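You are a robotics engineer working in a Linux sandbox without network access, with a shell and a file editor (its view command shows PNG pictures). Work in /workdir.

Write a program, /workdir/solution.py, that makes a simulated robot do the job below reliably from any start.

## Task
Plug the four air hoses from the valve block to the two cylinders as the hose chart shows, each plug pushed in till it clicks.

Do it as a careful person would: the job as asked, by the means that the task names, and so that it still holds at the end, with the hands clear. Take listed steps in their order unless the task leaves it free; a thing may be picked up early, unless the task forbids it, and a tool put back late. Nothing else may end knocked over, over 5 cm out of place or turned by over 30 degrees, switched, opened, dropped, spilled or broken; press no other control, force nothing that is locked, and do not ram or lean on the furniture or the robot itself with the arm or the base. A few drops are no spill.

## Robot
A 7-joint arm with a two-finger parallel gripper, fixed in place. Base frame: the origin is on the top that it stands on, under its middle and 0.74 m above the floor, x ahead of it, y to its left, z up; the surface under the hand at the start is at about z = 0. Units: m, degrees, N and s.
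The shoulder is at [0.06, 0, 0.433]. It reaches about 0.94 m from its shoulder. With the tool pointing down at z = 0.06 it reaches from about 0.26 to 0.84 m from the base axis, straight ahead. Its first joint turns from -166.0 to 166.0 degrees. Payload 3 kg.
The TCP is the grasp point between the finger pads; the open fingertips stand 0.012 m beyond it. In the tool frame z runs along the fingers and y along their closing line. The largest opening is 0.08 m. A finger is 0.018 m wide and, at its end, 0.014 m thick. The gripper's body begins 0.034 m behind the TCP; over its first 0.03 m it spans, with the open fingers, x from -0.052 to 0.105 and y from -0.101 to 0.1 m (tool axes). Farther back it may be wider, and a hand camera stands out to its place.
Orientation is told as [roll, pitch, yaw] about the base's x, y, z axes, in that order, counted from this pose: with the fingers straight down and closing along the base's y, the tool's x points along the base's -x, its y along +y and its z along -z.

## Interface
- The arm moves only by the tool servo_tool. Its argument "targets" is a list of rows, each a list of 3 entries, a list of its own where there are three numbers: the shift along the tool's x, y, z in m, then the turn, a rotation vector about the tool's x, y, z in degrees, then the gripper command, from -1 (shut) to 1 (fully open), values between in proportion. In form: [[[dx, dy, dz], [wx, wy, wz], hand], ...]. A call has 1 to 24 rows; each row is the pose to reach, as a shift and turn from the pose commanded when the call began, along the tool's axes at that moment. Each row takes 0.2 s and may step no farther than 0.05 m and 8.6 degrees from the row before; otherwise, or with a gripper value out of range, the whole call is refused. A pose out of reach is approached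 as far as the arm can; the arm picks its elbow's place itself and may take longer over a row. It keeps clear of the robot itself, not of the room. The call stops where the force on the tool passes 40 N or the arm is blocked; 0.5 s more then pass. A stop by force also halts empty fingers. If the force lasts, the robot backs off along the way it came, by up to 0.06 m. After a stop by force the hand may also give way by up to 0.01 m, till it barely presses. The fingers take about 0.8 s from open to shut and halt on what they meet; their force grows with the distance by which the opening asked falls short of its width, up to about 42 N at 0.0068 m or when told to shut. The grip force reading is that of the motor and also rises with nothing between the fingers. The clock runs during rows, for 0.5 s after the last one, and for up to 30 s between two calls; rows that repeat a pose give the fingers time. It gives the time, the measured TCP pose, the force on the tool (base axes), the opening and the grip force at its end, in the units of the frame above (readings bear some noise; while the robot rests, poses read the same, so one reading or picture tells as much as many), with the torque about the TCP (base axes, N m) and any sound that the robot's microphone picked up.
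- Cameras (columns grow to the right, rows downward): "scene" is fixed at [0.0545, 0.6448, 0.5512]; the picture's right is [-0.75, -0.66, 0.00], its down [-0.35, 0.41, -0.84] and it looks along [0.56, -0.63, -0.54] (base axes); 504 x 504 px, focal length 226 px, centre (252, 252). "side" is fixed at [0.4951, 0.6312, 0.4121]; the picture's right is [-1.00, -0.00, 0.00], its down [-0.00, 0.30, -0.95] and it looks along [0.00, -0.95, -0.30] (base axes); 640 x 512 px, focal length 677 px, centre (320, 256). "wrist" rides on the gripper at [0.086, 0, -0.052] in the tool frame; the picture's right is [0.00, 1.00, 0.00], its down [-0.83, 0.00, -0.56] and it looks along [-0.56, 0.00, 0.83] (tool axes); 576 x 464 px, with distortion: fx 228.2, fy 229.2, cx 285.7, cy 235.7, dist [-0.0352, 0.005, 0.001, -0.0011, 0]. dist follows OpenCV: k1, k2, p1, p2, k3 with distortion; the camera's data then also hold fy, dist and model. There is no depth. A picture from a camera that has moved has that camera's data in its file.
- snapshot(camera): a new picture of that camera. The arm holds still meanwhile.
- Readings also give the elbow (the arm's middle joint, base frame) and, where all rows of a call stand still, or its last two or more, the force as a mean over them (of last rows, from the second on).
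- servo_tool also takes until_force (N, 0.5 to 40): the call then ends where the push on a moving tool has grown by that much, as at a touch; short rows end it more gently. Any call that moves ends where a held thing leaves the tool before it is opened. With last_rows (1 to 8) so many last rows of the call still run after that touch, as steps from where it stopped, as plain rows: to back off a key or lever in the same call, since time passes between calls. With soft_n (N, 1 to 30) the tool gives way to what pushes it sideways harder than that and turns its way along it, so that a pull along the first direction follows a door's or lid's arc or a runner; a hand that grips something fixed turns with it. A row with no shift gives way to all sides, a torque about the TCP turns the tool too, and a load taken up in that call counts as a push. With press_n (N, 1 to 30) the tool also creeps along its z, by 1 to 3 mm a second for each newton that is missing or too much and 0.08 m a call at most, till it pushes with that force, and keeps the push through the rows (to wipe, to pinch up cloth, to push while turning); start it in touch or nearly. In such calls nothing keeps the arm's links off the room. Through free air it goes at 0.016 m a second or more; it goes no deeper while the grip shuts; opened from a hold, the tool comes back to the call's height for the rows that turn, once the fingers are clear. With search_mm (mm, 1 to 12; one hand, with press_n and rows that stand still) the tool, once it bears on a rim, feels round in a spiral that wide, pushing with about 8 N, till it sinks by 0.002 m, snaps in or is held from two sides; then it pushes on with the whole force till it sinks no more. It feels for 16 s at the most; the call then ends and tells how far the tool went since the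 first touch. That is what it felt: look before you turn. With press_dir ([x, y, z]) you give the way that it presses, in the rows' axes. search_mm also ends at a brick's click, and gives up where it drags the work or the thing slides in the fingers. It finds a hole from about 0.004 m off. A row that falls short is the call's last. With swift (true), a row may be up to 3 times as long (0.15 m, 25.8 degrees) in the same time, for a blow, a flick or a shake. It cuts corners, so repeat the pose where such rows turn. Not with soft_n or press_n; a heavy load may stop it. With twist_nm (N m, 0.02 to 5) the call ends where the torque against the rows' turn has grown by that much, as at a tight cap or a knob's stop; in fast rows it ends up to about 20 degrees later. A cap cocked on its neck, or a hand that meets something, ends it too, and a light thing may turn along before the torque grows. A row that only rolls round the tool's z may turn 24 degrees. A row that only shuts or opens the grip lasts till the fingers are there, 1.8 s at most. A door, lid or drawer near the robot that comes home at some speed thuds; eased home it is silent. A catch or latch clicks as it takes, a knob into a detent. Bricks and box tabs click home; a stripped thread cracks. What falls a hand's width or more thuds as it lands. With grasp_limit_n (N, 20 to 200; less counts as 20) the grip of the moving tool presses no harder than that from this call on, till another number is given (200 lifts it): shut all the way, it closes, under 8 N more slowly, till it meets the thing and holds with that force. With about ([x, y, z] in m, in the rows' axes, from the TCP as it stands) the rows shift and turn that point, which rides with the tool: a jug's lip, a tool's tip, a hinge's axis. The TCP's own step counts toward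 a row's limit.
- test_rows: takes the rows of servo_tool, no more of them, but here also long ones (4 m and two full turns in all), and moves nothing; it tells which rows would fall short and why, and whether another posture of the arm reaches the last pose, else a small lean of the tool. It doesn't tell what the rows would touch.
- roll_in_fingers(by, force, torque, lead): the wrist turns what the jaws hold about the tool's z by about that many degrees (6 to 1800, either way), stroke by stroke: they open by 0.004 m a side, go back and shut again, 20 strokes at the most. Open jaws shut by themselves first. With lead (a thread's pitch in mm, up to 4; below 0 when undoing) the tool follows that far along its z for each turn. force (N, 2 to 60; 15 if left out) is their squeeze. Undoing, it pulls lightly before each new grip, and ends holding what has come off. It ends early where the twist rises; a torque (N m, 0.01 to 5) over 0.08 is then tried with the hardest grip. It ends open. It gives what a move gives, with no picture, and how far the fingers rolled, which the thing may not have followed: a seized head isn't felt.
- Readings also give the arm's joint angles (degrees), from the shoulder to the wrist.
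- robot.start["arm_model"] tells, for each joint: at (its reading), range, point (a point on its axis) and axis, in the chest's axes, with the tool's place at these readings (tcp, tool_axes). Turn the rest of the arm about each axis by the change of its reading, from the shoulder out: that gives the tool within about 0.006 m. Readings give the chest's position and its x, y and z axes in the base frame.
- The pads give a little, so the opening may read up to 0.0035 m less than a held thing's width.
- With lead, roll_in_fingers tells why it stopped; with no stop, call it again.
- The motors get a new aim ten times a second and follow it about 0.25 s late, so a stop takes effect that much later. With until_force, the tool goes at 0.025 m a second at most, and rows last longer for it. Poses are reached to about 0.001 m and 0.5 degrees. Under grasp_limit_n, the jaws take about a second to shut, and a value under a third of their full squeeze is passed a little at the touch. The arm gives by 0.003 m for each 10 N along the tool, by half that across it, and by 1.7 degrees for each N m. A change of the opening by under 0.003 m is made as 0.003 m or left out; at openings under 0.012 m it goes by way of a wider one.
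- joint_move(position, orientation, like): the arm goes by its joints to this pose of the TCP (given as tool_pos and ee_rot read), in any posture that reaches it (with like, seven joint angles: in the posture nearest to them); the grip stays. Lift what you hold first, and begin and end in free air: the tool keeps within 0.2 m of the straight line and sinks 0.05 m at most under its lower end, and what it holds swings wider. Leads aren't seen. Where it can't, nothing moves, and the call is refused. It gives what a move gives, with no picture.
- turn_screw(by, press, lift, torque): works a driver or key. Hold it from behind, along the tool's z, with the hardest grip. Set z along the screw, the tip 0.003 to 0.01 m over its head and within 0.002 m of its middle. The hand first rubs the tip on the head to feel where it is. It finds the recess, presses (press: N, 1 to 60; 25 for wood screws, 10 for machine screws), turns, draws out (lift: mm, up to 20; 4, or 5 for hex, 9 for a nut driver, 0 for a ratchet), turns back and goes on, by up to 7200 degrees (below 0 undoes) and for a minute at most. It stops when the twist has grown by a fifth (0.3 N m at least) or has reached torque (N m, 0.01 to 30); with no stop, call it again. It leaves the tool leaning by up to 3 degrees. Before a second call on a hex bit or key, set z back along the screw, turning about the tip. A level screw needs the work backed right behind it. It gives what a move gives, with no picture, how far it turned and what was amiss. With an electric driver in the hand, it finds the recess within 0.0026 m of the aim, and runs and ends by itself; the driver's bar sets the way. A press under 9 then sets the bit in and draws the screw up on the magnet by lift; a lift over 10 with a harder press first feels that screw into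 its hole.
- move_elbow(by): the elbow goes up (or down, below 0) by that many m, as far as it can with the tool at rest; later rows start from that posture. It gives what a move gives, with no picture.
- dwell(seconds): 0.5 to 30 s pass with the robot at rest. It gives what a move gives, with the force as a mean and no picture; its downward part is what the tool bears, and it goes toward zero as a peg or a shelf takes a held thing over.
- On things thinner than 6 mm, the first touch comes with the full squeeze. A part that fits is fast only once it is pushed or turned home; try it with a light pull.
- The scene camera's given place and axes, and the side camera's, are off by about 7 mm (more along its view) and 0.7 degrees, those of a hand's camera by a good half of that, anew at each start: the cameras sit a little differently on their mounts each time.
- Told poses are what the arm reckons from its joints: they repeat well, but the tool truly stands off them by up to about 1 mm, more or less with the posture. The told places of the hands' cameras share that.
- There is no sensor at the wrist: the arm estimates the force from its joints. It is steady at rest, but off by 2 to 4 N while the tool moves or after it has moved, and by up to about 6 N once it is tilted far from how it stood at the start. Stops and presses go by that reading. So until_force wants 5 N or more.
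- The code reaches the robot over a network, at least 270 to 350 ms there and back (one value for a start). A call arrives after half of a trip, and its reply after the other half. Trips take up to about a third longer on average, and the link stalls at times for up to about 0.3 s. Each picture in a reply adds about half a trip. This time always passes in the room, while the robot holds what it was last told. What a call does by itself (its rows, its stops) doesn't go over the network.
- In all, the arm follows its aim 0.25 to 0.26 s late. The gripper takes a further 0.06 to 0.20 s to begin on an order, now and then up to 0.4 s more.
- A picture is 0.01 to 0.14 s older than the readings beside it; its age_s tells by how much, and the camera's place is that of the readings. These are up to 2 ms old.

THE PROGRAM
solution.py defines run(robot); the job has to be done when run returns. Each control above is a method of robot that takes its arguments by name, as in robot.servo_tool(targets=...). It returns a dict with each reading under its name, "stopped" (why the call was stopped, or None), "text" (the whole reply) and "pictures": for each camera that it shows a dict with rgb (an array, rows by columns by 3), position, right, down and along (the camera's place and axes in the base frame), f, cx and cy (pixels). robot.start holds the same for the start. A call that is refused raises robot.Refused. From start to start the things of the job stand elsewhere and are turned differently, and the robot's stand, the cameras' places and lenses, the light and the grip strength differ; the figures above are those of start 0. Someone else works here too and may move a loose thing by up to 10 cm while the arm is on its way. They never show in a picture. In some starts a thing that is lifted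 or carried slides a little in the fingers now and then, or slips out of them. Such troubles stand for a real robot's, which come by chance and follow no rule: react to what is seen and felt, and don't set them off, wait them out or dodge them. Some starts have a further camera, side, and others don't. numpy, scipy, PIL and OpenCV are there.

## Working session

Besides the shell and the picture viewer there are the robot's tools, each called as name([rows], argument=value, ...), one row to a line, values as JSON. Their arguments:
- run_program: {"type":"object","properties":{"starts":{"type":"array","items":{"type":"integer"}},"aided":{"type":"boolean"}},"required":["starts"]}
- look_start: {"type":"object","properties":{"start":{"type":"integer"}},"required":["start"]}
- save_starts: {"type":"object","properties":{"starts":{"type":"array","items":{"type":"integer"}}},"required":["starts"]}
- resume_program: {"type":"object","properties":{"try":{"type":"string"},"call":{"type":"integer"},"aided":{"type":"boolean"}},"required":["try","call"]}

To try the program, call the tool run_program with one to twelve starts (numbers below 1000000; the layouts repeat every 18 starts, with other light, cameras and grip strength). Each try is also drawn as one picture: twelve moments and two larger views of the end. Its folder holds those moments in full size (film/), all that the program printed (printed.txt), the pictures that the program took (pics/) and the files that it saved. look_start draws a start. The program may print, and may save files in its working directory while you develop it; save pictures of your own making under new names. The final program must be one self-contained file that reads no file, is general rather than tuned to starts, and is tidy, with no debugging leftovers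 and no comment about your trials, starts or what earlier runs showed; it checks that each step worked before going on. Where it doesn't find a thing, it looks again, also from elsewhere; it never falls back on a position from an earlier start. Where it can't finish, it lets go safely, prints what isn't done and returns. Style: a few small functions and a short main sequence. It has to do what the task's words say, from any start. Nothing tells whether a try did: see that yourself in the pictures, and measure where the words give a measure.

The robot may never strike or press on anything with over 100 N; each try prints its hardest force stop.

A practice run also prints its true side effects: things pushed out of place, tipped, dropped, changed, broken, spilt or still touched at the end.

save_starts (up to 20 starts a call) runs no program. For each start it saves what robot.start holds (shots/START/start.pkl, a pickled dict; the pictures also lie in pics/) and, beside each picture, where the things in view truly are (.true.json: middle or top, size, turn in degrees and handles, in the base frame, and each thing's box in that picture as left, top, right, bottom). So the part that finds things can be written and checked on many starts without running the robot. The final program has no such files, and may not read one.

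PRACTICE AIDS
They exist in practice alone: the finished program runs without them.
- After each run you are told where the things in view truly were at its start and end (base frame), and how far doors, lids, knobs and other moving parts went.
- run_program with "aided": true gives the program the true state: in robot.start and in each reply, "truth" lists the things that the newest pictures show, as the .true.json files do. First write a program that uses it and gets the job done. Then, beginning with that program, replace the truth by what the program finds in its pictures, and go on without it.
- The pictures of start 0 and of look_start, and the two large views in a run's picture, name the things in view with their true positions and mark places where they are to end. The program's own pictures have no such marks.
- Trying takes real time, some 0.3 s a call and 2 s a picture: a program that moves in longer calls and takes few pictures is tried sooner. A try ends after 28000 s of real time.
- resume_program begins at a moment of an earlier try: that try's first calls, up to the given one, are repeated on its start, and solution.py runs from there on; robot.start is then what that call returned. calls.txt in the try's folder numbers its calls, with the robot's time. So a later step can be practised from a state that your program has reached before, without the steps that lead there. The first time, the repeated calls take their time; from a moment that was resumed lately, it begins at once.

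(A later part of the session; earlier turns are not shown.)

run_program(starts=[36004,36017,36000,36002,36003,36006,36007,36009,36011,36016,36008,36012], aided=true)

```text
start 36004: the program ran to its end; ended at 634 s after 312 calls; force stops 0; side effects: none; picture: runs/019_start36004/film.png
truly, at the start (base frame, m): blue air hose middle [0.589, -0.276, 0.003]; blue hose plug middle [0.729, -0.452, 0.008], turned -51.0 degrees; blue hose plug middle [0.451, -0.1, 0.008], turned -45.0 degrees; red air hose middle [0.546, -0.228, 0.008]; red hose plug middle [0.705, -0.375, 0.008], turned -125.0 degrees; red hose plug middle [0.468, -0.03, 0.005], turned 8.0 degrees; green air hose middle [0.399, -0.162, 0.003]; green hose plug middle [0.532, -0.343, 0.008], turned -62.0 degrees; green hose plug middle [0.273, 0.023, 0.008], turned -67.0 degrees; yellow air hose middle [0.492, -0.36, 0.003]; yellow hose plug middle [0.668, -0.5, 0.008], turned -52.0 degrees; yellow hose plug middle [0.317, -0.221, 0.008], turned -46.0 degrees
truly, at the end (base frame, m): blue air hose middle [0.477, -0.3, 0.022]; blue hose plug middle [0.455, -0.439, 0.04], turned -144.0 degrees; blue hose plug middle [0.346, -0.33, 0.04], turned -43.0 degrees; red air hose middle [0.54, -0.362, 0.022]; red hose plug middle [0.508, -0.493, 0.04], turned 135.0 degrees; red hose plug middle [0.408, -0.392, 0.04], turned 135.0 degrees; green air hose middle [0.342, -0.165, 0.021]; green hose plug middle [0.315, -0.299, 0.04], turned -126.0 degrees; green hose plug middle [0.214, -0.199, 0.04], turned -43.0 degrees; yellow air hose middle [0.395, -0.221, 0.019]; yellow hose plug middle [0.377, -0.361, 0.04], turned 146.0 degrees; yellow hose plug middle [0.268, -0.252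, 0.04], turned 116.0 degrees
All four hoses are plugged in.
steps 12

start 36017: the program ran to its end; ended at 574 s after 273 calls; force stops 0; side effects: none; picture: runs/019_start36017/film.png
truly, at the start (base frame, m): blue air hose middle [0.547, -0.191, 0.003]; blue hose plug middle [0.698, -0.357, 0.008], turned -55.0 degrees; blue hose plug middle [0.396, -0.026, 0.008], turned -52.0 degrees; red air hose middle [0.449, -0.174, 0.003]; red hose plug middle [0.587, -0.351, 0.008], turned -56.0 degrees; red hose plug middle [0.312, 0.003, 0.008], turned -61.0 degrees; green air hose middle [0.565, -0.359, 0.003]; green hose plug middle [0.718, -0.523, 0.008], turned -50.0 degrees; green hose plug middle [0.411, -0.196, 0.008], turned -49.0 degrees; yellow air hose middle [0.473, -0.408, 0.003]; yellow hose plug middle [0.632, -0.566, 0.008], turned -58.0 degrees; yellow hose plug middle [0.314, -0.251, 0.008], turned -52.0 degrees
truly, at the end (base frame, m): blue air hose middle [0.517, -0.339, 0.022]; blue hose plug middle [0.49, -0.474, 0.04], turned -55.0 degrees; blue hose plug middle [0.381, -0.366, 0.04], turned 122.0 degrees; red air hose middle [0.571, -0.393, 0.02]; red hose plug middle [0.544, -0.528, 0.04], turned -70.0 degrees; red hose plug middle [0.443, -0.428, 0.04], turned -43.0 degrees; green air hose middle [0.377, -0.2, 0.02]; green hose plug middle [0.35, -0.334, 0.04], turned 155.0 degrees; green hose plug middle [0.25, -0.234, 0.04], turned -42.0 degrees; yellow air hose middle [0.433, -0.256, 0.021]; yellow hose plug middle [0.412, -0.397, 0.04], turned 135.0 degrees; yellow hose plug middle [0.303, -0.288, 0.04], turned -15.0 degrees
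All four hoses are plugged in.
steps 10

start 36000: the program ran to its end; ended at 645 s after 314 calls; force stops 0; side effects: none; picture: runs/019_start36000/film.png
truly, at the start (base frame, m): blue air hose middle [0.507, -0.298, 0.003]; blue hose plug middle [0.688, -0.429, 0.008], turned -37.0 degrees; blue hose plug middle [0.347, -0.143, 0.008], turned -61.0 degrees; red air hose middle [0.539, -0.138, 0.003]; red hose plug middle [0.685, -0.307, 0.008], turned -53.0 degrees; red hose plug middle [0.392, 0.032, 0.008], turned -58.0 degrees; green air hose middle [0.423, -0.157, 0.003]; green hose plug middle [0.582, -0.314, 0.008], turned -64.0 degrees; green hose plug middle [0.256, -0.009, 0.008], turned -36.0 degrees; yellow air hose middle [0.44, -0.278, 0.003]; yellow hose plug middle [0.618, -0.415, 0.008], turned -51.0 degrees; yellow hose plug middle [0.262, -0.142, 0.008], turned -45.0 degrees; hose chart middle [0.257, -0.529, 0.133], turned 135.0 degrees
truly, at the end (base frame, m): blue air hose middle [0.52, -0.276, 0.025]; blue hose plug middle [0.49, -0.404, 0.04], turned 168.0 degrees; blue hose plug middle [0.381, -0.295, 0.04], turned 136.0 degrees; red air hose middle [0.571, -0.321, 0.029]; red hose plug middle [0.544, -0.457, 0.04], turned -8.0 degrees; red hose plug middle [0.443, -0.357, 0.04], turned -44.0 degrees; green air hose middle [0.376, -0.128, 0.02]; green hose plug middle [0.35, -0.264, 0.04], turned -48.0 degrees; green hose plug middle [0.25, -0.163, 0.04], turned 101.0 degrees; yellow air hose middle [0.433, -0.186, 0.019]; yellow hose plug middle [0.412, -0.326, 0.04], turned 136.0 degrees; yellow hose plug middle [0.303, -0.217, 0.04], turned 115.0 degrees
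All four hoses are plugged in.
steps 12

start 36002: the program ran to its end; ended at 750 s after 353 calls; force stops 0; side effects: none; picture: runs/019_start36002/film.png
truly, at the start (base frame, m): blue air hose middle [0.642, -0.259, 0.003]; blue hose plug middle [0.788, -0.429, 0.008], turned -42.0 degrees; blue hose plug middle [0.496, -0.089, 0.008], turned -56.0 degrees; red air hose middle [0.568, -0.19, 0.004]; red hose plug middle [0.726, -0.349, 0.008], turned 137.0 degrees; red hose plug middle [0.416, -0.026, 0.008], turned -50.0 degrees; green air hose middle [0.416, -0.289, 0.003]; green hose plug middle [0.568, -0.454, 0.008], turned -51.0 degrees; green hose plug middle [0.264, -0.125, 0.008], turned -50.0 degrees; yellow air hose middle [0.545, -0.345, 0.003]; yellow hose plug middle [0.714, -0.491, 0.008], turned -54.0 degrees; yellow hose plug middle [0.375, -0.199, 0.008], turned -48.0 degrees
truly, at the end (base frame, m): blue air hose middle [0.553, -0.304, 0.022]; blue hose plug middle [0.525, -0.439, 0.04], turned -97.0 degrees; blue hose plug middle [0.416, -0.33, 0.04], turned 132.0 degrees; red air hose middle [0.607, -0.358, 0.02]; red hose plug middle [0.579, -0.493, 0.04], turned 137.0 degrees; red hose plug middle [0.479, -0.392, 0.04], turned 127.0 degrees; green air hose middle [0.413, -0.164, 0.022]; green hose plug middle [0.385, -0.299, 0.04], turned -75.0 degrees; green hose plug middle [0.285, -0.199, 0.04], turned 51.0 degrees; yellow air hose middle [0.472, -0.225, 0.019]; yellow hose plug middle [0.448, -0.361, 0.04], turned -46.0 degrees; yellow hose plug middle [0.339, -0.252, 0.04], turned -45.0 degrees
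All four hoses are plugged in.
steps 14

start 36003: the program ran to its end; ended at 633 s after 293 calls; force stops 0; side effects: none; picture: runs/019_start36003/film.png
truly, at the start (base frame, m): blue air hose middle [0.617, -0.185, 0.003]; blue hose plug middle [0.785, -0.334, 0.008], turned -46.0 degrees; blue hose plug middle [0.45, -0.036, 0.008], turned -46.0 degrees; red air hose middle [0.467, -0.168, 0.005]; red hose plug middle [0.673, -0.191, 0.008], turned -166.0 degrees; red hose plug middle [0.292, -0.04, 0.008], turned -93.0 degrees; green air hose middle [0.368, -0.243, 0.003]; green hose plug middle [0.527, -0.4, 0.008], turned -48.0 degrees; green hose plug middle [0.209, -0.085, 0.008], turned -47.0 degrees; yellow air hose middle [0.504, -0.247, 0.004]; yellow hose plug middle [0.659, -0.406, 0.008], turned -81.0 degrees; yellow hose plug middle [0.319, -0.13, 0.008], turned 157.0 degrees
truly, at the end (base frame, m): blue air hose middle [0.517, -0.268, 0.023]; blue hose plug middle [0.49, -0.404, 0.04], turned 134.0 degrees; blue hose plug middle [0.381, -0.295, 0.04], turned -118.0 degrees; red air hose middle [0.524, -0.307, 0.031]; red hose plug middle [0.544, -0.457, 0.04], turned 135.0 degrees; red hose plug middle [0.443, -0.357, 0.04], turned -45.0 degrees; green air hose middle [0.375, -0.127, 0.021]; green hose plug middle [0.35, -0.264, 0.04], turned 24.0 degrees; green hose plug middle [0.25, -0.163, 0.04], turned -24.0 degrees; yellow air hose middle [0.458, -0.236, 0.022]; yellow hose plug middle [0.412, -0.326, 0.04], turned 167.0 degrees; yellow hose plug middle [0.304, -0.217, 0.04], turned 134.0 degrees
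All four hoses are plugged in.
steps 11

start 36006: the program ran to its end; ended at 672 s after 314 calls; force stops 0; side effects: none; picture: runs/019_start36006/film.png
truly, at the start (base frame, m): blue air hose middle [0.545, -0.236, 0.005]; blue hose plug middle [0.723, -0.371, 0.008], turned -74.0 degrees; blue hose plug middle [0.348, -0.131, 0.008], turned 1.0 degrees; red air hose middle [0.473, -0.167, 0.003]; red hose plug middle [0.622, -0.333, 0.008], turned -48.0 degrees; red hose plug middle [0.32, -0.004, 0.008], turned -46.0 degrees; green air hose middle [0.484, -0.341, 0.003]; green hose plug middle [0.667, -0.47, 0.008], turned -38.0 degrees; green hose plug middle [0.3, -0.213, 0.008], turned -37.0 degrees; yellow air hose middle [0.353, -0.332, 0.003]; yellow hose plug middle [0.513, -0.488, 0.008], turned -58.0 degrees; yellow hose plug middle [0.192, -0.176, 0.008], turned -52.0 degrees
truly, at the end (base frame, m): blue air hose middle [0.478, -0.301, 0.019]; blue hose plug middle [0.455, -0.439, 0.04], turned -116.0 degrees; blue hose plug middle [0.346, -0.33, 0.04], turned -20.0 degrees; red air hose middle [0.536, -0.358, 0.021]; red hose plug middle [0.508, -0.493, 0.04], turned -67.0 degrees; red hose plug middle [0.408, -0.392, 0.04], turned -43.0 degrees; green air hose middle [0.341, -0.164, 0.02]; green hose plug middle [0.315, -0.299, 0.04], turned -46.0 degrees; green hose plug middle [0.214, -0.199, 0.04], turned -44.0 degrees; yellow air hose middle [0.399, -0.222, 0.022]; yellow hose plug middle [0.377, -0.361, 0.04], turned 138.0 degrees; yellow hose plug middle [0.268, -0.252, 0.04], turned -27.0 degrees
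All four hoses are plugged in.
steps 12

start 36007: the program ran to its end; ended at 899 s after 434 calls; force stops 1, the hardest at 70 N; side effects: none; picture: runs/019_start36007/film.png
truly, at the start (base frame, m): blue air hose middle [0.435, -0.114, 0.003]; blue hose plug middle [0.62, -0.24, 0.008], turned -42.0 degrees; blue hose plug middle [0.25, 0.012, 0.008], turned -39.0 degrees; red air hose middle [0.368, -0.173, 0.005]; red hose plug middle [0.494, -0.358, 0.008], turned 134.0 degrees; red hose plug middle [0.213, -0.014, 0.008], turned -33.0 degrees; green air hose middle [0.515, -0.299, 0.003]; green hose plug middle [0.648, -0.479, 0.008], turned -58.0 degrees; green hose plug middle [0.381, -0.119, 0.008], turned -56.0 degrees; yellow air hose middle [0.396, -0.241, 0.004]; yellow hose plug middle [0.583, -0.363, 0.008], turned 135.0 degrees; yellow hose plug middle [0.213, -0.116, 0.008], turned -48.0 degrees
truly, at the end (base frame, m): blue air hose middle [0.514, -0.266, 0.022]; blue hose plug middle [0.49, -0.404, 0.04], turned -79.0 degrees; blue hose plug middle [0.381, -0.295, 0.04], turned 16.0 degrees; red air hose middle [0.569, -0.321, 0.022]; red hose plug middle [0.544, -0.457, 0.04], turned -49.0 degrees; red hose plug middle [0.443, -0.357, 0.04], turned -45.0 degrees; green air hose middle [0.38, -0.135, 0.02]; green hose plug middle [0.35, -0.264, 0.04], turned 160.0 degrees; green hose plug middle [0.25, -0.163, 0.04], turned -43.0 degrees; yellow air hose middle [0.439, -0.191, 0.021]; yellow hose plug middle [0.412, -0.326, 0.04], turned -125.0 degrees; yellow hose plug middle [0.303, -0.217, 0.04], turned 134.0 degrees
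All four hoses are plugged in.
steps 18

start 36009: the program ran to its end; ended at 801 s after 372 calls; force stops 0; side effects: none; picture: runs/019_start36009/film.png
truly, at the start (base frame, m): blue air hose middle [0.543, -0.143, 0.003]; blue hose plug middle [0.697, -0.305, 0.008], turned -53.0 degrees; blue hose plug middle [0.389, 0.02, 0.008], turned -51.0 degrees; red air hose middle [0.405, -0.185, 0.003]; red hose plug middle [0.603, -0.288, 0.008], turned -41.0 degrees; red hose plug middle [0.206, -0.082, 0.008], turned -51.0 degrees; green air hose middle [0.414, -0.208, 0.006]; green hose plug middle [0.519, -0.405, 0.008], turned -29.0 degrees; green hose plug middle [0.305, -0.013, 0.008], turned -58.0 degrees; yellow air hose middle [0.464, -0.292, 0.003]; yellow hose plug middle [0.624, -0.45, 0.008], turned -58.0 degrees; yellow hose plug middle [0.3, -0.14, 0.008], turned -46.0 degrees; hose chart middle [0.202, -0.439, 0.133], turned 132.0 degrees
truly, at the end (base frame, m): blue air hose middle [0.548, -0.3, 0.021]; blue hose plug middle [0.525, -0.439, 0.04], turned 136.0 degrees; blue hose plug middle [0.416, -0.33, 0.04], turned -42.0 degrees; red air hose middle [0.606, -0.358, 0.021]; red hose plug middle [0.579, -0.493, 0.04], turned 128.0 degrees; red hose plug middle [0.479, -0.392, 0.04], turned -44.0 degrees; green air hose middle [0.414, -0.165, 0.02]; green hose plug middle [0.385, -0.299, 0.04], turned 164.0 degrees; green hose plug middle [0.285, -0.199, 0.04], turned -43.0 degrees; yellow air hose middle [0.468, -0.224, 0.024]; yellow hose plug middle [0.448, -0.361, 0.04], turned 134.0 degrees; yellow hose plug middle [0.339, -0.252, 0.04], turned 134.0 degrees; hose chart middle [0.202, -0.439, 0.133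], turned 132.0 degrees
All four hoses are plugged in.
steps 15

start 36011: the program ran to its end; ended at 778 s after 373 calls; force stops 0; side effects: none; picture: runs/019_start36011/film.png
truly, at the start (base frame, m): blue air hose middle [0.592, -0.111, 0.003]; blue hose plug middle [0.763, -0.255, 0.008], turned -47.0 degrees; blue hose plug middle [0.421, 0.034, 0.008], turned -45.0 degrees; red air hose middle [0.658, -0.205, 0.003]; red hose plug middle [0.825, -0.355, 0.008], turned -45.0 degrees; red hose plug middle [0.491, -0.056, 0.008], turned -50.0 degrees; green air hose middle [0.577, -0.294, 0.003]; green hose plug middle [0.76, -0.423, 0.008], turned -39.0 degrees; green hose plug middle [0.394, -0.165, 0.008], turned -37.0 degrees; yellow air hose middle [0.491, -0.318, 0.003]; yellow hose plug middle [0.654, -0.472, 0.008], turned -57.0 degrees; yellow hose plug middle [0.328, -0.165, 0.008], turned -51.0 degrees; hose chart middle [0.209, -0.469, 0.133], turned 143.0 degrees
truly, at the end (base frame, m): blue air hose middle [0.619, -0.3, 0.022]; blue hose plug middle [0.596, -0.439, 0.04], turned 135.0 degrees; blue hose plug middle [0.487, -0.33, 0.04], turned 99.0 degrees; red air hose middle [0.682, -0.362, 0.02]; red hose plug middle [0.65, -0.493, 0.04], turned -46.0 degrees; red hose plug middle [0.549, -0.392, 0.04], turned -44.0 degrees; green air hose middle [0.481, -0.163, 0.021]; green hose plug middle [0.456, -0.299, 0.04], turned -53.0 degrees; green hose plug middle [0.356, -0.199, 0.04], turned 115.0 degrees; yellow air hose middle [0.541, -0.223, 0.019]; yellow hose plug middle [0.518, -0.361, 0.04], turned 139.0 degrees; yellow hose plug middle [0.409, -0.252, 0.04], turned -21.0 degrees
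All four hoses are plugged in.
steps 15

start 36016: the program ran to its end; ended at 889 s after 427 calls; force stops 1, the hardest at 40 N; side effects: none; picture: runs/019_start36016/film.png
truly, at the start (base frame, m): blue air hose middle [0.455, 0.239, 0.003]; blue hose plug middle [0.679, 0.247, 0.008], turned -5.0 degrees; blue hose plug middle [0.231, 0.23, 0.008], turned -2.0 degrees; red air hose middle [0.614, 0.079, 0.003]; red hose plug middle [0.838, 0.095, 0.008], turned -23.0 degrees; red hose plug middle [0.392, 0.056, 0.008], turned -17.0 degrees; green air hose middle [0.621, 0.018, 0.003]; green hose plug middle [0.845, 0.021, 0.008], turned -5.0 degrees; green hose plug middle [0.397, 0.014, 0.008], turned 2.0 degrees; yellow air hose middle [0.44, 0.092, 0.005]; yellow hose plug middle [0.652, 0.024, 0.01], turned -98.0 degrees; yellow hose plug middle [0.227, 0.156, 0.008], turned 69.0 degrees; hose chart middle [0.502, -0.254, 0.133], turned 161.0 degrees
truly, at the end (base frame, m): blue air hose middle [0.565, 0.126, 0.024]; blue hose plug middle [0.632, 0.011, 0.04], turned 180.0 degrees; blue hose plug middle [0.478, 0.011, 0.04], turned 177.0 degrees; red air hose middle [0.59, 0.107, 0.028]; red hose plug middle [0.708, 0.011, 0.04], turned -180.0 degrees; red hose plug middle [0.566, 0.011, 0.04], turned -176.0 degrees; green air hose middle [0.358, 0.125, 0.02]; green hose plug middle [0.434, 0.011, 0.04], turned -2.0 degrees; green hose plug middle [0.292, 0.011, 0.04], turned 88.0 degrees; yellow air hose middle [0.458, 0.122, 0.022]; yellow hose plug middle [0.522, 0.011, 0.04], turned 180.0 degrees; yellow hose plug middle [0.368, 0.011, 0.04], turned 174.0 degrees
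All four hoses are plugged in.
steps 17

start 36008: the program ran to its end; ended at 574 s after 273 calls; force stops 0; side effects: none; picture: runs/019_start36008/film.png
truly, at the start (base frame, m): blue air hose middle [0.581, -0.177, 0.003]; blue hose plug middle [0.737, -0.338, 0.008], turned -53.0 degrees; blue hose plug middle [0.426, -0.016, 0.008], turned -50.0 degrees; red air hose middle [0.582, -0.29, 0.003]; red hose plug middle [0.762, -0.424, 0.008], turned -40.0 degrees; red hose plug middle [0.403, -0.156, 0.008], turned -45.0 degrees; green air hose middle [0.449, -0.273, 0.008]; green hose plug middle [0.591, -0.438, 0.008], turned 44.0 degrees; green hose plug middle [0.301, -0.216, 0.063], turned -26.0 degrees; yellow air hose middle [0.427, -0.287, 0.003]; yellow hose plug middle [0.578, -0.453, 0.008], turned -59.0 degrees; yellow hose plug middle [0.276, -0.122, 0.008], turned -55.0 degrees
truly, at the end (base frame, m): blue air hose middle [0.549, -0.301, 0.02]; blue hose plug middle [0.525, -0.439, 0.04], turned -121.0 degrees; blue hose plug middle [0.417, -0.33, 0.04], turned 77.0 degrees; red air hose middle [0.61, -0.361, 0.02]; red hose plug middle [0.579, -0.493, 0.04], turned -148.0 degrees; red hose plug middle [0.479, -0.392, 0.04], turned -45.0 degrees; green air hose middle [0.417, -0.17, 0.023]; green hose plug middle [0.385, -0.299, 0.04], turned -45.0 degrees; green hose plug middle [0.285, -0.199, 0.04], turned -45.0 degrees; yellow air hose middle [0.469, -0.222, 0.02]; yellow hose plug middle [0.448, -0.361, 0.04], turned 135.0 degrees; yellow hose plug middle [0.339, -0.252, 0.04], turned -22.0 degrees
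All four hoses are plugged in.
steps 10

start 36012: the program ran to its end; ended at 658 s after 314 calls; force stops 0; side effects: none; picture: runs/019_start36012/film.png
truly, at the start (base frame, m): blue air hose middle [0.398, -0.163, 0.003]; blue hose plug middle [0.56, -0.318, 0.008], turned -55.0 degrees; blue hose plug middle [0.253, 0.006, 0.008], turned -72.0 degrees; red air hose middle [0.48, -0.32, 0.004]; red hose plug middle [0.644, -0.473, 0.008], turned -52.0 degrees; red hose plug middle [0.332, -0.153, 0.008], turned 124.0 degrees; green air hose middle [0.533, -0.193, 0.003]; green hose plug middle [0.706, -0.333, 0.008], turned -39.0 degrees; green hose plug middle [0.397, -0.019, 0.008], turned -79.0 degrees; yellow air hose middle [0.442, -0.261, 0.003]; yellow hose plug middle [0.608, -0.411, 0.008], turned -82.0 degrees; yellow hose plug middle [0.269, -0.118, 0.008], turned -58.0 degrees; hose chart middle [0.301, -0.566, 0.133], turned 126.0 degrees
truly, at the end (base frame, m): blue air hose middle [0.511, -0.263, 0.02]; blue hose plug middle [0.49, -0.404, 0.04], turned 118.0 degrees; blue hose plug middle [0.381, -0.295, 0.04], turned 102.0 degrees; red air hose middle [0.572, -0.324, 0.02]; red hose plug middle [0.544, -0.457, 0.04], turned 160.0 degrees; red hose plug middle [0.443, -0.357, 0.04], turned -9.0 degrees; green air hose middle [0.379, -0.131, 0.02]; green hose plug middle [0.35, -0.264, 0.04], turned -46.0 degrees; green hose plug middle [0.25, -0.163, 0.04], turned 84.0 degrees; yellow air hose middle [0.433, -0.186, 0.02]; yellow hose plug middle [0.412, -0.326, 0.04], turned 63.0 degrees; yellow hose plug middle [0.303, -0.217, 0.04], turned 3.0 degrees
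All four hoses are plugged in.
steps 12
```

```bash
cd /workdir && ls && cat ev.sh && bash ev.sh 019_start36007 200
```

```text
__pycache__
ba.py
build.py
cal.pkl
cal2.pkl
close.pkl
col.py
dbg.py
dev.py
dv.py
ed.py
ev.sh
exp.py
exp1.py
exp_body.py
m1.py
m2.py
m3.py
mkclose.py
pics
prog.py
runs
shots
show.py
solution.py
src
src_v1
src_v2
src_v3
start0
sv.py
t1.py
t10.py
t11.py
t12.py
t13.py
t14.py
t15.py
t16.py
t17.py
t18.py
t19.py
t2.py
t20.py
t21.py
t22.py
t23.py
t24.py
t25.py
t26.py
t27.py
t28.py
t29.py
t3.py
t30.py
t31.py
t4.py
t5.py
t6.py
t7.py
t8.py
t9.py
tail.py
v
x0.npy
grep '^#!' runs/$1/log.txt | sed -e 's/^#! //' -e 's/\.[0-9]\b//g' -e 's/  */ /g' -e 's/\[ /[/g' -e 's/ t[0-9]* call / c/' | cut -c1-${2:-130}
1 c24 rm rS ym yS bR bR gS gR | b1 sides15 0 [216 -100 8 282 0] -> [240 -180 8 282 0]
2 c44 rm rS ym yS bR bR gS gR | y3 ends30 -90 [104 -161 8 268 0] -> [225 -260 8 292 0]
3 c64 rm rS yR ym bR bR gS gR | y3 sides15 0 [224 -261 8 292 0] -> [210 -300 8 290 0]
4 c84 rm rS yR ym bR bR gS gR | g7 sides15 0 [133 137 8 80 0] -> IN
5 c110 rm rS yR ym bR bR gR gH | g5 sides15 0 [110 -151 8 250 0] -> IN
6 c136 rm rS yR yR bm bR gH gH | r0 ends30 -90 [49 -92 8 250 0] -> [195 -180 8 282 0]
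7 c156 rm rS yR yR bm bR gH gH | r2 hose5 0 [132 22 3 112 0] -> [212 166 3 87 0]
 STOP [212 166 13 87 5] [213. 166. 18.] in row 6: the force on the tool changed by as much a
8 c176 rm rS ym yS bR bR gH gH | y3 hose5 0 [256 -76 3 211 0] -> [109 -240 3 263 0]
9 c196 rm rS yR yS bR bR gH gH | y3 sides15 0 [104 -275 8 261 0] -> IN
10 c222 rm rS yH yS bR bm gH gH | y6 hose5 0 [196 -2 3 68 0] -> [189 1 3 85 0]
11 c242 rm rS yH yS bR bm gH gH | y6 sides15 0 [158 220 8 123 0] -> IN
 STOP [157 217 21 112 1] [158. 214. 28.] in row 2: the force on the tool passed its limit at 
 take failed
12 c264 rm rS yH yS bR bm gH gH | y6 hose5 0 [214 58 3 79 0] -> [253 -52 3 85 0]
13 c284 rm rS yH ym bR bR gH gH | y6 sides15 0 [162 100 8 132 -0] -> IN
14 c310 rm rS yH yH bR bR gH gH | r0 ends30 -90 [211 -93 8 262 0] -> [210 -160 8 289 0]
15 c330 rm rm yH yH bm bR gH gH | b4 sides15 0 [166 249 8 103 0] -> IN
16 c356 rR rS yH yH bR bH gH gH | b1 sides15 0 [234 -221 8 244 0] -> IN
17 c382 rR rS yH yH bH bH gH gH | r2 sides15 0 [95 237 8 121 0] -> IN
18 c408 rR rH yH yH bH bH gH gH | r0 sides15 0 [242 -217 8 245 0] -> IN
steps 18 calls 434 real 1516 s
```

```bash
cd /workdir && cat src/a_base.py src/b_arm.py
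```

```text
"""Plugs the four air hoses into the valve block and the cylinders as the hose chart shows.

Everything is found with the wrist camera. Lengths are in metres and angles in degrees.
Once the rail with the sockets is found, all places are in its frame: x out of the sockets,
y along them from left to right, z up from the bench. A hand pose is the array
(x, y, z, heading, lean, tilt): the TCP, the way that the camera's side faces, and how far the
wrist leans backwards and tilts to the left.
"""
from contextlib import suppress
from dataclasses import dataclass, replace
from functools import lru_cache
from itertools import combinations, permutations, product

import cv2
import numpy as np
from scipy.optimize import least_squares
from scipy.sparse import coo_matrix
from scipy.sparse.csgraph import dijkstra
from scipy.spatial.transform import Rotation

UP = np.array([0.0, 0.0, 1.0])
COLOURS = ("red", "yellow", "blue", "green")
INWARD = 180.0  # the heading into the sockets

# The parts' measures.
SOCKET_Y = np.array([-0.2075, -0.132, -0.066, -0.022, 0.022, 0.066, 0.132, 0.2075])
SOCKET_Z = 0.040
BLOCK_TOP, SOLENOID_TOP = 0.066, 0.090
SLEEVE_RADIUS = 0.008
SEATED_X = 0.0172  # of the middle of a plug's sleeve, once it is home
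HOSE_SPAN = 0.435  # between the middles of a straight hose's sleeves
STAND = (-0.025, 0.04, 0.188, 0.188, 0.108)  # the robot's plate in the base frame: middle, half sides and top


class Trouble(Exception):
    """Something that the job cannot go on without is missing."""


# ---------------------------------------------------------------- geometry

def vector(x, y, z):
    return np.stack(np.broadcast_arrays(x, y, z), axis=-1).astype(float)


def toward(heading, pitch=0.0):
    heading, pitch = np.radians(heading), np.radians(pitch)
    return vector(np.cos(heading) * np.cos(pitch), np.sin(heading) * np.cos(pitch), np.sin(pitch))


def heading_of(direction):
    return np.degrees(np.arctan2(direction[..., 1], direction[..., 0]))


def nearest_turn(angle, centre):
    """The angle plus the whole turns that bring it closest to centre."""
    return centre + (angle - centre + 180) % 360 - 180


def length(vectors):
    return np.linalg.norm(vectors, axis=-1)


def unit(vectors):
    return vectors / (length(vectors)[..., None] + 1e-12)


def square_to(axis, vectors):
    """The part of the vectors that is at right angles to the axis."""
    return vectors - axis * np.sum(vectors * axis, axis=-1, keepdims=True)


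def hand_axes(poses):
    """The tool's x, y and z axes as rows."""
    ahead, up = toward(poses[..., 3]), toward(poses[..., 3] + 90, 90 - poses[..., 5])
    cos, sin = np.cos(np.radians(poses[..., 4:5])), np.sin(np.radians(poses[..., 4:5]))
    return np.stack([cos * ahead + sin * up, np.cross(ahead, up), sin * ahead - cos * up], axis=-2)


def shifted(pose, x=0.0, y=0.0, z=0.0):
    return pose + np.pad([x, y, z], (0, len(pose) - 3))


def ramp(values, low, high):
    return np.clip((values - low) / (high - low), 0, 1)


def climb(score, start, steps, rounds=20):
    """Hill climbing with shrinking steps; score rates many rows of parameters at once."""
    moves = np.array(list(product(*[(0, -step, step) if step else (0,) for step in steps])))
    best, scale = np.array(start, float), 1.0
    for _ in range(rounds):
        scores = score(best + scale * moves)
        best = best + scale * moves[scores.argmax()]
        if scores.argmax() == 0:
            scale /= 2
        if scale < 0.06:
            break
    return best, scores.max()


@dataclass
class Frame:
    """An upright frame, given in an outer one."""
    origin: np.ndarray
    facing: float

    @property
    def axes(self):
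        return np.array([toward(self.facing), toward(self.facing + 90), UP])

    def outer(self, points):
        return self.origin + np.asarray(points) @ self.axes

    def inner(self, points):
        return (np.asarray(points) - self.origin) @ self.axes.T

    def moved(self, x, y, turn):
        return Frame(self.outer([x, y, 0]), self.facing + turn)


# ---------------------------------------------------------------- pictures

class View:
    """A picture from the wrist camera, placed in a frame."""

    def __init__(self, picture, frame, mount, tcp, tool, opening):
        self.rgb = np.asarray(picture["rgb"])
        self.told_place = frame.inner(picture["position"])
        self.told_axes = unit(np.array([picture[k] for k in ("right", "down", "along")])) @ frame.axes.T
        self.lens = np.array([[picture["f"], 0, picture["cx"]],
                              [0, picture.get("fy", picture["f"]), picture["cy"]], [0, 0, 1]])
        self.dist = np.array(picture.get("dist", [0] * 5), float)
        self.remount(mount)
        self.free = self.free_of_hand(tcp, tool, opening / 2)
        self.maps = colour_maps(self.rgb, self.free)

    def remount(self, mount):
        """Corrects the told camera pose by a shift and a turn in the camera's own axes."""
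        self.place = self.told_place + mount[:3] @ self.told_axes
        self.axes = Rotation.from_rotvec(mount[3:]).as_matrix() @ self.told_axes

    def project(self, points):
        local = np.float32((points - self.place) @ self.axes.T)
        depth = np.maximum(local[..., 2], 1e-3)
        x, y = np.clip(local[..., 0] / depth, -2, 2), np.clip(local[..., 1] / depth, -2, 2)
        k1, k2, p1, p2, k3 = np.float32(self.dist)
        r2 = x * x + y * y
        gain = 1 + r2 * (k1 + r2 * (k2 + r2 * k3))
        bent = np.stack([x * gain + 2 * p1 * x * y + p2 * (r2 + 2 * x * x),
                         y * gain + 2 * p2 * x * y + p1 * (r2 + 2 * y * y)], axis=-1)
        return np.float32(bent * np.diag(self.lens)[:2] + self.lens[:2, 2])

    def rays(self, pixels):
        """The directions to the pixels, in the camera's axes."""
        flat = cv2.undistortPoints(np.float64(pixels).reshape(-1, 1, 2), self.lens, self.dist)[:, 0]
        return unit(vector(flat[:, 0], flat[:, 1], 1))

    def sample(self, names, points):
        """The named colour maps' values at points (rows x columns x 3), a layer for each name."""
        pixels = self.project(points)
        return np.array([cv2.remap(self.maps[name], pixels, None, cv2.INTER_LINEAR) for name in names])

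    def free_of_hand(self, tcp, tool, half):
        free = np.ones(self.rgb.shape[:2], np.uint8)
        tip = [(-0.002, 0.014), (0.015, 0.014), (-0.002, -0.009), (0.02, -0.009)]
        root = [(0.002, -0.007), (0.02, -0.007), (0.002, -0.036), (0.034, -0.036)]
        for side, outline in product((-1, 1), (tip, root)):
            corners = np.array([(x, side * (half + y), z) for x in (-0.012, 0.012) for y, z in outline])
            cv2.fillConvexPoly(free, cv2.convexHull(np.int32(self.project(tcp + corners @ tool))), 0)
        free[int(self.project(tcp + np.array([0.02, 0, -0.031]) @ tool)[1]):] = 0
        return free


def typical(values, where, default):
    return np.median(values[where]) if np.sum(where) > 50 else default


def colour_maps(rgb, free):
    """How much each pixel looks like each hose colour, like wood, brass, steel or something dark."""
    image = cv2.GaussianBlur(np.float32(rgb), (0, 0), 0.7)
    red, green, blue = cv2.split(image)
    bright = image.max(axis=2)
    warmth = (red - blue) / (bright + 10)
    hue = (green - blue) / np.maximum(red - blue, 1)
    woody = (warmth > 0.25) & (hue > 0.35) & (hue < 0.68) & (free > 0)
    wood_hue, wood_bright = typical(hue, woody, 0.53), typical(bright, woody, 150)
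    wood_warmth, scale = typical(warmth, woody, 0.45), bright + 0.08 * wood_bright
    off_wood = (green - blue - wood_hue * (red - blue)) / scale
    maps = {"red": ramp(-off_wood, 0.07, 0.25) * ramp((red - green) / scale, 0.2, 0.35),
            "blue": ramp((blue - red) / scale, 0.08, 0.35) * ramp((blue - green) / scale, -0.03, 0.07),
            "green": ramp((green - np.maximum(red, blue)) / scale, 0.04, 0.3),
            "wood": ramp(warmth, 0.15, 0.28) * ramp(abs(off_wood), 0.09, 0.04),
            "steel": ramp(warmth / wood_warmth, 0.55, 0.3) * ramp(bright / wood_bright, 0.45, 0.7),
            "black": ramp(bright / wood_bright, 0.6, 0.35),
            "dark": ramp(bright / wood_bright, 0.9, 0.55),
            "brass": warmth,
            "bright": bright / wood_bright,
            "seen": np.ones_like(bright)}
    fringe = cv2.dilate(maps["green"], np.ones((5, 5)))  # green on wood has a yellow edge
    warm = ramp((red - blue) / scale, 0.18, 0.32) * ramp((red - green) / scale, 0, 0.06) * ramp(fringe, 0.5, 0)
    yellowness = cv2.medianBlur(np.float32((hue - wood_hue) * warm), 3)
    full = typical(yellowness, cv2.erode(yellowness * free, np.ones((3, 3))) > 0.08, 0.16)
    maps["yellow"] = ramp(yellowness / full, 0.3, 0.85)
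    return {name: np.float32(values * free) for name, values in maps.items()}


def peaks(image, count, radius, least):
    """The (row, column) of the highest local maxima."""
    top = (image == cv2.dilate(image, np.ones((2 * radius + 1,) * 2))) & (image > least)
    found = []
    for spot in np.argwhere(top)[np.argsort(-image[top])]:
        if len(found) < count and all(abs(spot - other).max() > radius for other in found):
            found.append(spot)
    return found


# ---------------------------------------------------------------- the arm

class Arm:
    """Moves the hand in a frame. Rows count from the commanded pose, so that pose is tracked as the aim."""

    def __init__(self, robot):
        self.robot = robot
        self.frame, self.mount = Frame(np.zeros(3), 0.0), np.zeros(6)
        self.aim = np.array([0, 0, 0, 180.0, 0, 0])
        self.note(robot.start)
        self.opening = self.width
        self.resync()

    def note(self, reply):
        turn = Rotation.from_euler("xyz", reply["ee_rot"], degrees=True).as_matrix()
        self.tcp = self.frame.inner(reply["tool_pos"])
        self.tool = (turn * [-1, 1, -1]).T @ self.frame.axes.T
        self.width, self.reply = reply["width"], reply

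    def resync(self):
        """Takes the measured pose for the aim: right after a stop, and in free air to cancel the servo's error."""
        x, y, z = self.tool
        self.aim = np.array([*self.tcp, nearest_turn(heading_of(y) + 90, self.aim[3]),
                             *np.degrees([np.arctan2(x[2], -z[2]), np.arcsin(y[2])])])

    def adopt(self, frame):
        """Works in another frame from now on, which is given in the present one."""
        facing = nearest_turn(self.frame.facing + frame.facing, 45)
        self.aim[3] += self.frame.facing - facing
        self.frame = Frame(self.frame.outer(frame.origin), facing)
        self.note(self.reply)
        self.resync()

    def strain(self, poses):
        """How hard the poses are for the arm: 0 is easy, 1 is the limit of its reach, its shoulder or its wrist."""
        z = hand_axes(poses)[..., 2, :]
        flange = poses[..., :3] - 0.207 * z - self.frame.inner([0.06, 0, 0.433])
        offset = outward = unit(square_to(z, flange * [1, 1, 0]))
        for _ in range(3):
            wrist = flange - 0.088 * offset
            reach = length(wrist)
            rise = np.degrees(np.arcsin(wrist[..., 2] / reach))
            at_wrist, at_shoulder = (np.degrees(np.arccos(np.clip((reach ** 2 + square) / (2 * link * reach), -1, 1)))
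                                     for square, link in ((0.0476, 0.3928), (-0.0476, 0.3266)))
            forearm = square_to(z, toward(heading_of(wrist), rise - at_wrist - 12))
            offset = unit(forearm * np.tanh(np.sum(forearm * outward, axis=-1, keepdims=True) / 0.1) + 0.1 * outward)
        roll = nearest_turn(heading_of(offset), -self.frame.facing) - poses[..., 3] + 225
        return np.max([(reach - 0.66) / 0.05, (0.33 - reach) / 0.08, (rise + at_shoulder - 55) / 25,
                       (abs(roll) - 135) / 22, 0 * reach], axis=0)

    def follow(self, *stations, step=0.04, turn=7.0, hold=0, **options):
        """Runs straight from station to station; False if the arm was stopped."""
        poses, hand = [self.aim], float(np.clip(self.opening / 0.04 - 1, -1, 1))
        for station in stations:
            change = station - poses[-1]
            count = int(max(length(change[:3]) / step, length(change[3:]) / turn)) + 1
            poses += list(np.linspace(poses[-1], station, count + 1)[1:])
        poses = np.array(poses[1:] + poses[-1:] * hold)
        for part in np.array_split(poses, (len(poses) + 23) // 24):
            shifts = (part[:, :3] - self.aim[:3]) @ hand_axes(self.aim).T
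            turns = Rotation.from_matrix(hand_axes(self.aim) @ hand_axes(part).swapaxes(1, 2)).as_rotvec(degrees=True)
            rows = [[shift.tolist(), rotation.tolist(), hand] for shift, rotation in zip(shifts, turns)]
            self.note(self.robot.servo_tool(targets=rows, **options))
            self.aim = part[-1].copy()
            if self.reply["stopped"] or "press_n" in options or length(self.tcp - self.aim[:3]) > 0.02:
                self.resync()
                return False
        return True

    def travel(self, pose, height=0.12):
        """Goes to the pose by way of a height that is clear of everything on the bench."""
        height = max(height, min(self.aim[2], pose[2]))
        rise = [shifted(self.aim, z=height - self.aim[2])] if self.aim[2] < height - 0.005 else []
        return self.follow(*rise, shifted(pose, z=max(height - pose[2], 0)), pose)

    def unwind(self):
        """Brings back an elbow that has wandered to the side; the hand has to be in free air."""
        joints, place = self.reply["joint angles"], self.reply["tool_pos"]
        if abs(joints[2]) > 40:
            with suppress(self.robot.Refused):
                self.note(self.robot.joint_move(position=list(place), orientation=list(self.reply["ee_rot"]),
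                                                like=[float(heading_of(np.array(place))), 30, 0, 130, 0, 50, joints[6]]))
                self.resync()

    def grip(self, opening, **options):
        self.opening = opening
        self.follow(self.aim, hold=1, **options)

    def look(self):
        picture = self.robot.snapshot(camera="wrist")["pictures"]["wrist"]
        return View(picture, self.frame, self.mount, self.tcp, self.tool, self.width)

    def look_from(self, pose):
        """A view with the fingers wide open, from the pose or as near to it as the arm reaches with ease."""
        pose = np.array(pose, float)
        inward = unit((self.frame.inner(np.zeros(3)) - pose[:3]) * [1, 1, 0]) * 0.01
        choices = np.array([shifted(pose, *(k * inward)) for k in sorted(range(-15, 16), key=abs)])
        self.opening = 0.08
        self.travel(choices[np.maximum(self.strain(choices), 0.6).argmin()])
        return self.look()
```

```bash
cd /workdir && cat src/g_act.py
```

```text
# ---------------------------------------------------------------- handling a plug

CARRY_Z = 0.078
TUG = 12  # the force in N at which a hose counts as caught


def look_closely(arm, step):
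    """Where the thing to be held truly lies, seen from two sides; None if it is no longer there."""
    colour, hand = step.plug.colour, step.grasp.hand(step.held)
    over = shifted(hand, *(0.1 * UP - (0.09 - 0.0012 * hand[4]) * toward(hand[3])))
    stations = [shifted(over, *(side * toward(step.held[3] + 90))) for side in (0.05, -0.05)]
    views = [arm.look_from(shifted(pose, x=max(0.02 - pose[0], 0))) for pose in stations]
    if step.grasp.kind == "hose":
        return fit_hose(views, colour, step.held)
    plug = fit_plug(views, colour, step.held[:3])
    plug.pose[3] = nearest_turn(plug.pose[3], step.held[3])
    same = length(plug.at(0) - step.held[:3]) < 0.015 and abs(plug.pose[3] - step.held[3]) < 20
    return plug.pose if plug.match > CLEAR_MATCH and same else None


def fit_hose(views, colour, pose):
    """The piece of hose near the pose; None if there is none."""
    def score(moves):
        poses = np.column_stack([plug_points(pose, 0, moves[:, 0]) + moves[:, 1:2] * UP, pose[3:] + moves[:, 2:]])
        points = plug_points(poses, *(a.ravel() for a in np.meshgrid([-0.008, 0, 0.008], [-0.005, -0.002, 0.002, 0.005])))
        return np.mean([view.sample([colour], points)[0] @ np.repeat([-1, 1, 1, -1], 3) / 6 for view in views], axis=0)

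    moves = np.array(list(product(np.arange(-0.02, 0.02, 0.001), np.arange(0, 0.03, 0.002), (-15, 0, 15), [0])))
    move, match = climb(score, moves[np.argmax(score(moves) - 5 * abs(moves[:, 0]))], (0.001, 0.001, 5, 0))
    z = pose[2] + (move[1] if move[1] > 0.002 else 0)
    return np.array([*plug_points(pose, 0, move[0])[:2], z, pose[3] + move[2], 0]) if match > 0.4 else None


def holding(arm, grasp):
    return grasp.widths[0] < arm.width < grasp.widths[1]


def lower(arm, pose, leeway=0.003):
    """Comes down on the pose from above; False if something is in the way."""
    if not arm.follow(shifted(pose, z=0.02), hold=1):
        return False
    arm.resync()
    return arm.follow(pose, step=0.004, until_force=10) or arm.tcp[2] < pose[2] + leeway


def let_go(arm, opening):
    """Opens the fingers and lifts them clear; where a hose has caught on them, they give way and try again."""
    arm.grip(opening)
    for _ in range(3):
        if arm.follow(shifted(arm.aim, *(0.07 * toward(arm.aim[3] + 90, 90 - arm.aim[5]))), until_force=TUG):
            return
        pull = arm.frame.axes @ arm.reply["wrist_force"]
        arm.follow(shifted(arm.aim, *(0.03 * unit(pull * [1, 1, 0]))), until_force=TUG)


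def take(arm, grasp, held, leeway):
    """Closes the fingers on the thing at the pose held; False, with the hand clear again, if they miss."""
    hand = grasp.hand(held)
    arm.opening = grasp.opening
    if arm.follow(shifted(hand, z=0.08)) and lower(arm, hand, leeway):
        arm.grip(0, grasp_limit_n=grasp.squeeze)
        if holding(arm, grasp):
            return True
    let_go(arm, grasp.opening)
    return False


def carry(arm, grasp, *stations):
    """Lifts what is held and takes it through the stations; False if it is lost, or caught and taken back."""
    way = [shifted(arm.aim, z=max(stations[0][2] - arm.aim[2], 0.01)), *stations]
    for k, station in enumerate(way):
        if not (arm.follow(station, until_force=TUG) and holding(arm, grasp)):
            if k and arm.width > 0.002:
                arm.follow(*way[k - 1::-1], until_force=TUG)
            return False
    return True


def lay_down(arm, grasp, goal, *by_way_of):
    """Lays what is held at the pose goal; False if it is lost, or caught and laid back."""
    hand = grasp.hand(goal)
    height = 0.045 if grasp.kind == "hose" else CARRY_Z
    arrived = holding(arm, grasp) and carry(arm, grasp, *by_way_of, shifted(hand, z=height - hand[2]))
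    if arm.width > 0.002:
        lower(arm, shifted(arm.aim, z=hand[2] + 0.001 - arm.aim[2]))
    let_go(arm, grasp.opening)
    return arrived


def way_round(start, front, plug, scene):
    """Stations to the pose front, outside the loops in between so that the plug's hose doesn't hook them."""
    other = scene.hoses[plug.colour].other(plug)
    low, high = sorted((start[1], front[1]))
    between = any(low - 0.02 < SOCKET_Y[socket] < high + 0.02 for socket in scene.seated - {other.socket})
    stations = np.linspace(start, front, 5)[1:]
    stations[:, 0], stations[:, 2] = 0.25 if between else np.maximum(stations[:, 0], 0.13), CARRY_Z
    if other.home:
        leash = np.sqrt(np.maximum(0.34 ** 2 - (stations[:, 1] - other.pose[1]) ** 2, 0))
        stations[:, 0] = np.minimum(stations[:, 0], np.maximum(leash, start[0]))
    return [*stations, shifted(front, x=0.044, z=CARRY_Z - front[2])]


def snapped(arm):
    return "snap" in str(arm.reply.get("heard"))


def push_home(arm, front):
    """Feels for the socket from the pose front and pushes till the plug clicks."""
    for rise in (0, 0.007, -0.007):
        arm.follow(shifted(front, x=0.01, z=rise), step=0.02, hold=1)
        arm.resync()
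        if not holding(arm, FORWARD):
            return False
        arm.follow(shifted(front, z=rise), step=0.005)
        arm.follow(arm.aim, hold=2, press_n=30, search_mm=8, press_dir=(arm.tool @ toward(INWARD)).tolist())
        if not snapped(arm) and arm.tcp[0] < front[0] - 0.005:  # it has entered and stalled
            arm.follow(shifted(arm.aim, x=-0.035), step=0.0015, until_force=30)
        if snapped(arm):
            return True
    arm.follow(shifted(front, x=0.04), step=0.02)
    return False


def plug_in(arm, step, held, scene):
    """Takes the plug in the fingers to its socket and clicks it home; if that fails, it is laid back."""
    plug, grasp = step.plug, replace(step.grasp, above=arm.tcp[2] - held[2])
    front = shifted(hand_at_socket(arm, grasp, plug.socket, scene.seated), x=0.0173)
    in_socket, stations = length(held[:3] - seated_pose(plug.socket)[:3]) < 0.02, way_round(arm.aim, front, plug, scene)
    arrived = in_socket or carry(arm, grasp, *stations)
    if arrived and push_home(arm, front):
        let_go(arm, grasp.opening)
        return True
    back = np.array([0.16, held[1], SLEEVE_RADIUS, INWARD, 0]) if in_socket else held
    lay_down(arm, grasp, back, *(stations[::-1] if arrived else ()))
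    return False


# ---------------------------------------------------------------- the job

MOST_STEPS = 50
LOOKOUTS = np.array([(0.45, 0, 0.46, 180, 25, 0), (0.4, -0.25, 0.46, 150, 25, 0),
                     (0.4, 0.25, 0.46, 210, 25, 0), (0.4, 0, 0.55, 300, 30, 0)])
SURVEYS = [[(0.2, -0.14, 0.25, INWARD, 25, 0), (0.22, 0.01, 0.25, INWARD, 25, 0), (0.2, 0.19, 0.23, INWARD, 25, 15)],
           [(0.3, -0.2, 0.22, INWARD + 30, 25, 0), (0.16, -0.05, 0.2, INWARD, 25, 0), (0.3, 0.25, 0.2, INWARD - 30, 25, 0)]]


def find_rail(arm):
    """Sets the arm's frame on the rail's sockets and calibrates the camera's mount."""
    for lookout in LOOKOUTS:
        arm.adopt(Frame(arm.frame.inner(np.zeros(3)), -arm.frame.facing))
        arm.travel(lookout)
        view = arm.look()
        rail, match = search_rail(view)
        if match < 0.8:
            continue
        arm.adopt(facing_the_hoses(view, rail))
        above = arm.look_from((0.2, 0, 0.33, INWARD, 30, 0))
        close = [arm.look_from((0.14, y, 0.12, INWARD, 62, 0)) for y in (-0.15, 0, 0.15)]
        turned = [arm.look_from((0.17, y, 0.2, INWARD + turn, 30, 0)) for y, turn in ((0.1, -60), (0, 0), (-0.1, 60))]
        arm.mount = calibrate([above] + close + turned)
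        move, match = fit_sockets(close)
        if match > 0.22:
            arm.adopt(Frame(vector(*move[:2], 0), move[2]))
            return
    raise Trouble("the sockets weren't found")


def find_wiring(arm):
    for x, y, z in ((0.2, 0, 0.3), (0.1, 0, 0.22), (0.12, 0.15, 0.25), (0.12, -0.12, 0.25), (0.3, 0, 0.35)):
        wiring = read_chart(arm.look_from((x, y, z, INWARD, 72, 0)))
        if wiring:
            return wiring
    raise Trouble("the hose chart couldn't be read")


def survey(arm, wiring, clicked, thorough):
    """The scene on the bench, looked at again from elsewhere if a plug is missing in it or more care is called for."""
    views = []
    for stations in SURVEYS:
        for pose in stations[::1 if arm.tcp[1] < 0 else -1]:
            views.append(arm.look_from(pose))
            arm.unwind()
        scene = Scene(views, wiring, clicked)
        if not thorough and scene.seated == clicked and sum(plug.match > 0 for plug in scene.plugs) == len(wiring):
            break
    return scene


def carry_out(arm, step, scene, clicked):
    """Does one step and ends with the hand empty; False if it didn't work."""
    held = look_closely(arm, step)
    if held is None or not take(arm, step.grasp, held, 0.003 if step.goal is None else 0.006):
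        return False
    clicked.discard(step.plug.socket)
    if step.goal is not None:
        return lay_down(arm, step.grasp, step.goal)
    if plug_in(arm, step, held, scene):
        clicked.add(step.plug.socket)
    return step.plug.socket in clicked


def plug_hoses(arm, wiring):
    """Looks, chooses a step and does it, till every plug has clicked and is seen in its socket."""
    clicked, history, idle, worked = set(), [], 0, True
    while True:
        scene = survey(arm, wiring, clicked, not worked)
        missing = [socket + 1 for socket in range(len(wiring)) if socket not in scene.seated]
        if not missing:
            return
        if idle == 3 or len(history) == MOST_STEPS:
            raise Trouble(f"no plug is home in the sockets {missing}, counted from the left")
        step = Planner(arm, scene, history).next_step()
        idle, worked = (0, carry_out(arm, step, scene, clicked)) if step else (idle + 1, False)
        history += [step] if step else []


def run(robot):
    arm = Arm(robot)
    try:
        find_rail(arm)
        plug_hoses(arm, find_wiring(arm))
        print("All four hoses are plugged in.")
    except (Trouble, robot.Refused) as trouble:
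        print(f"Not all hoses are plugged in: {trouble}.")
        let_go(arm, max(arm.opening, FORWARD.opening))
```

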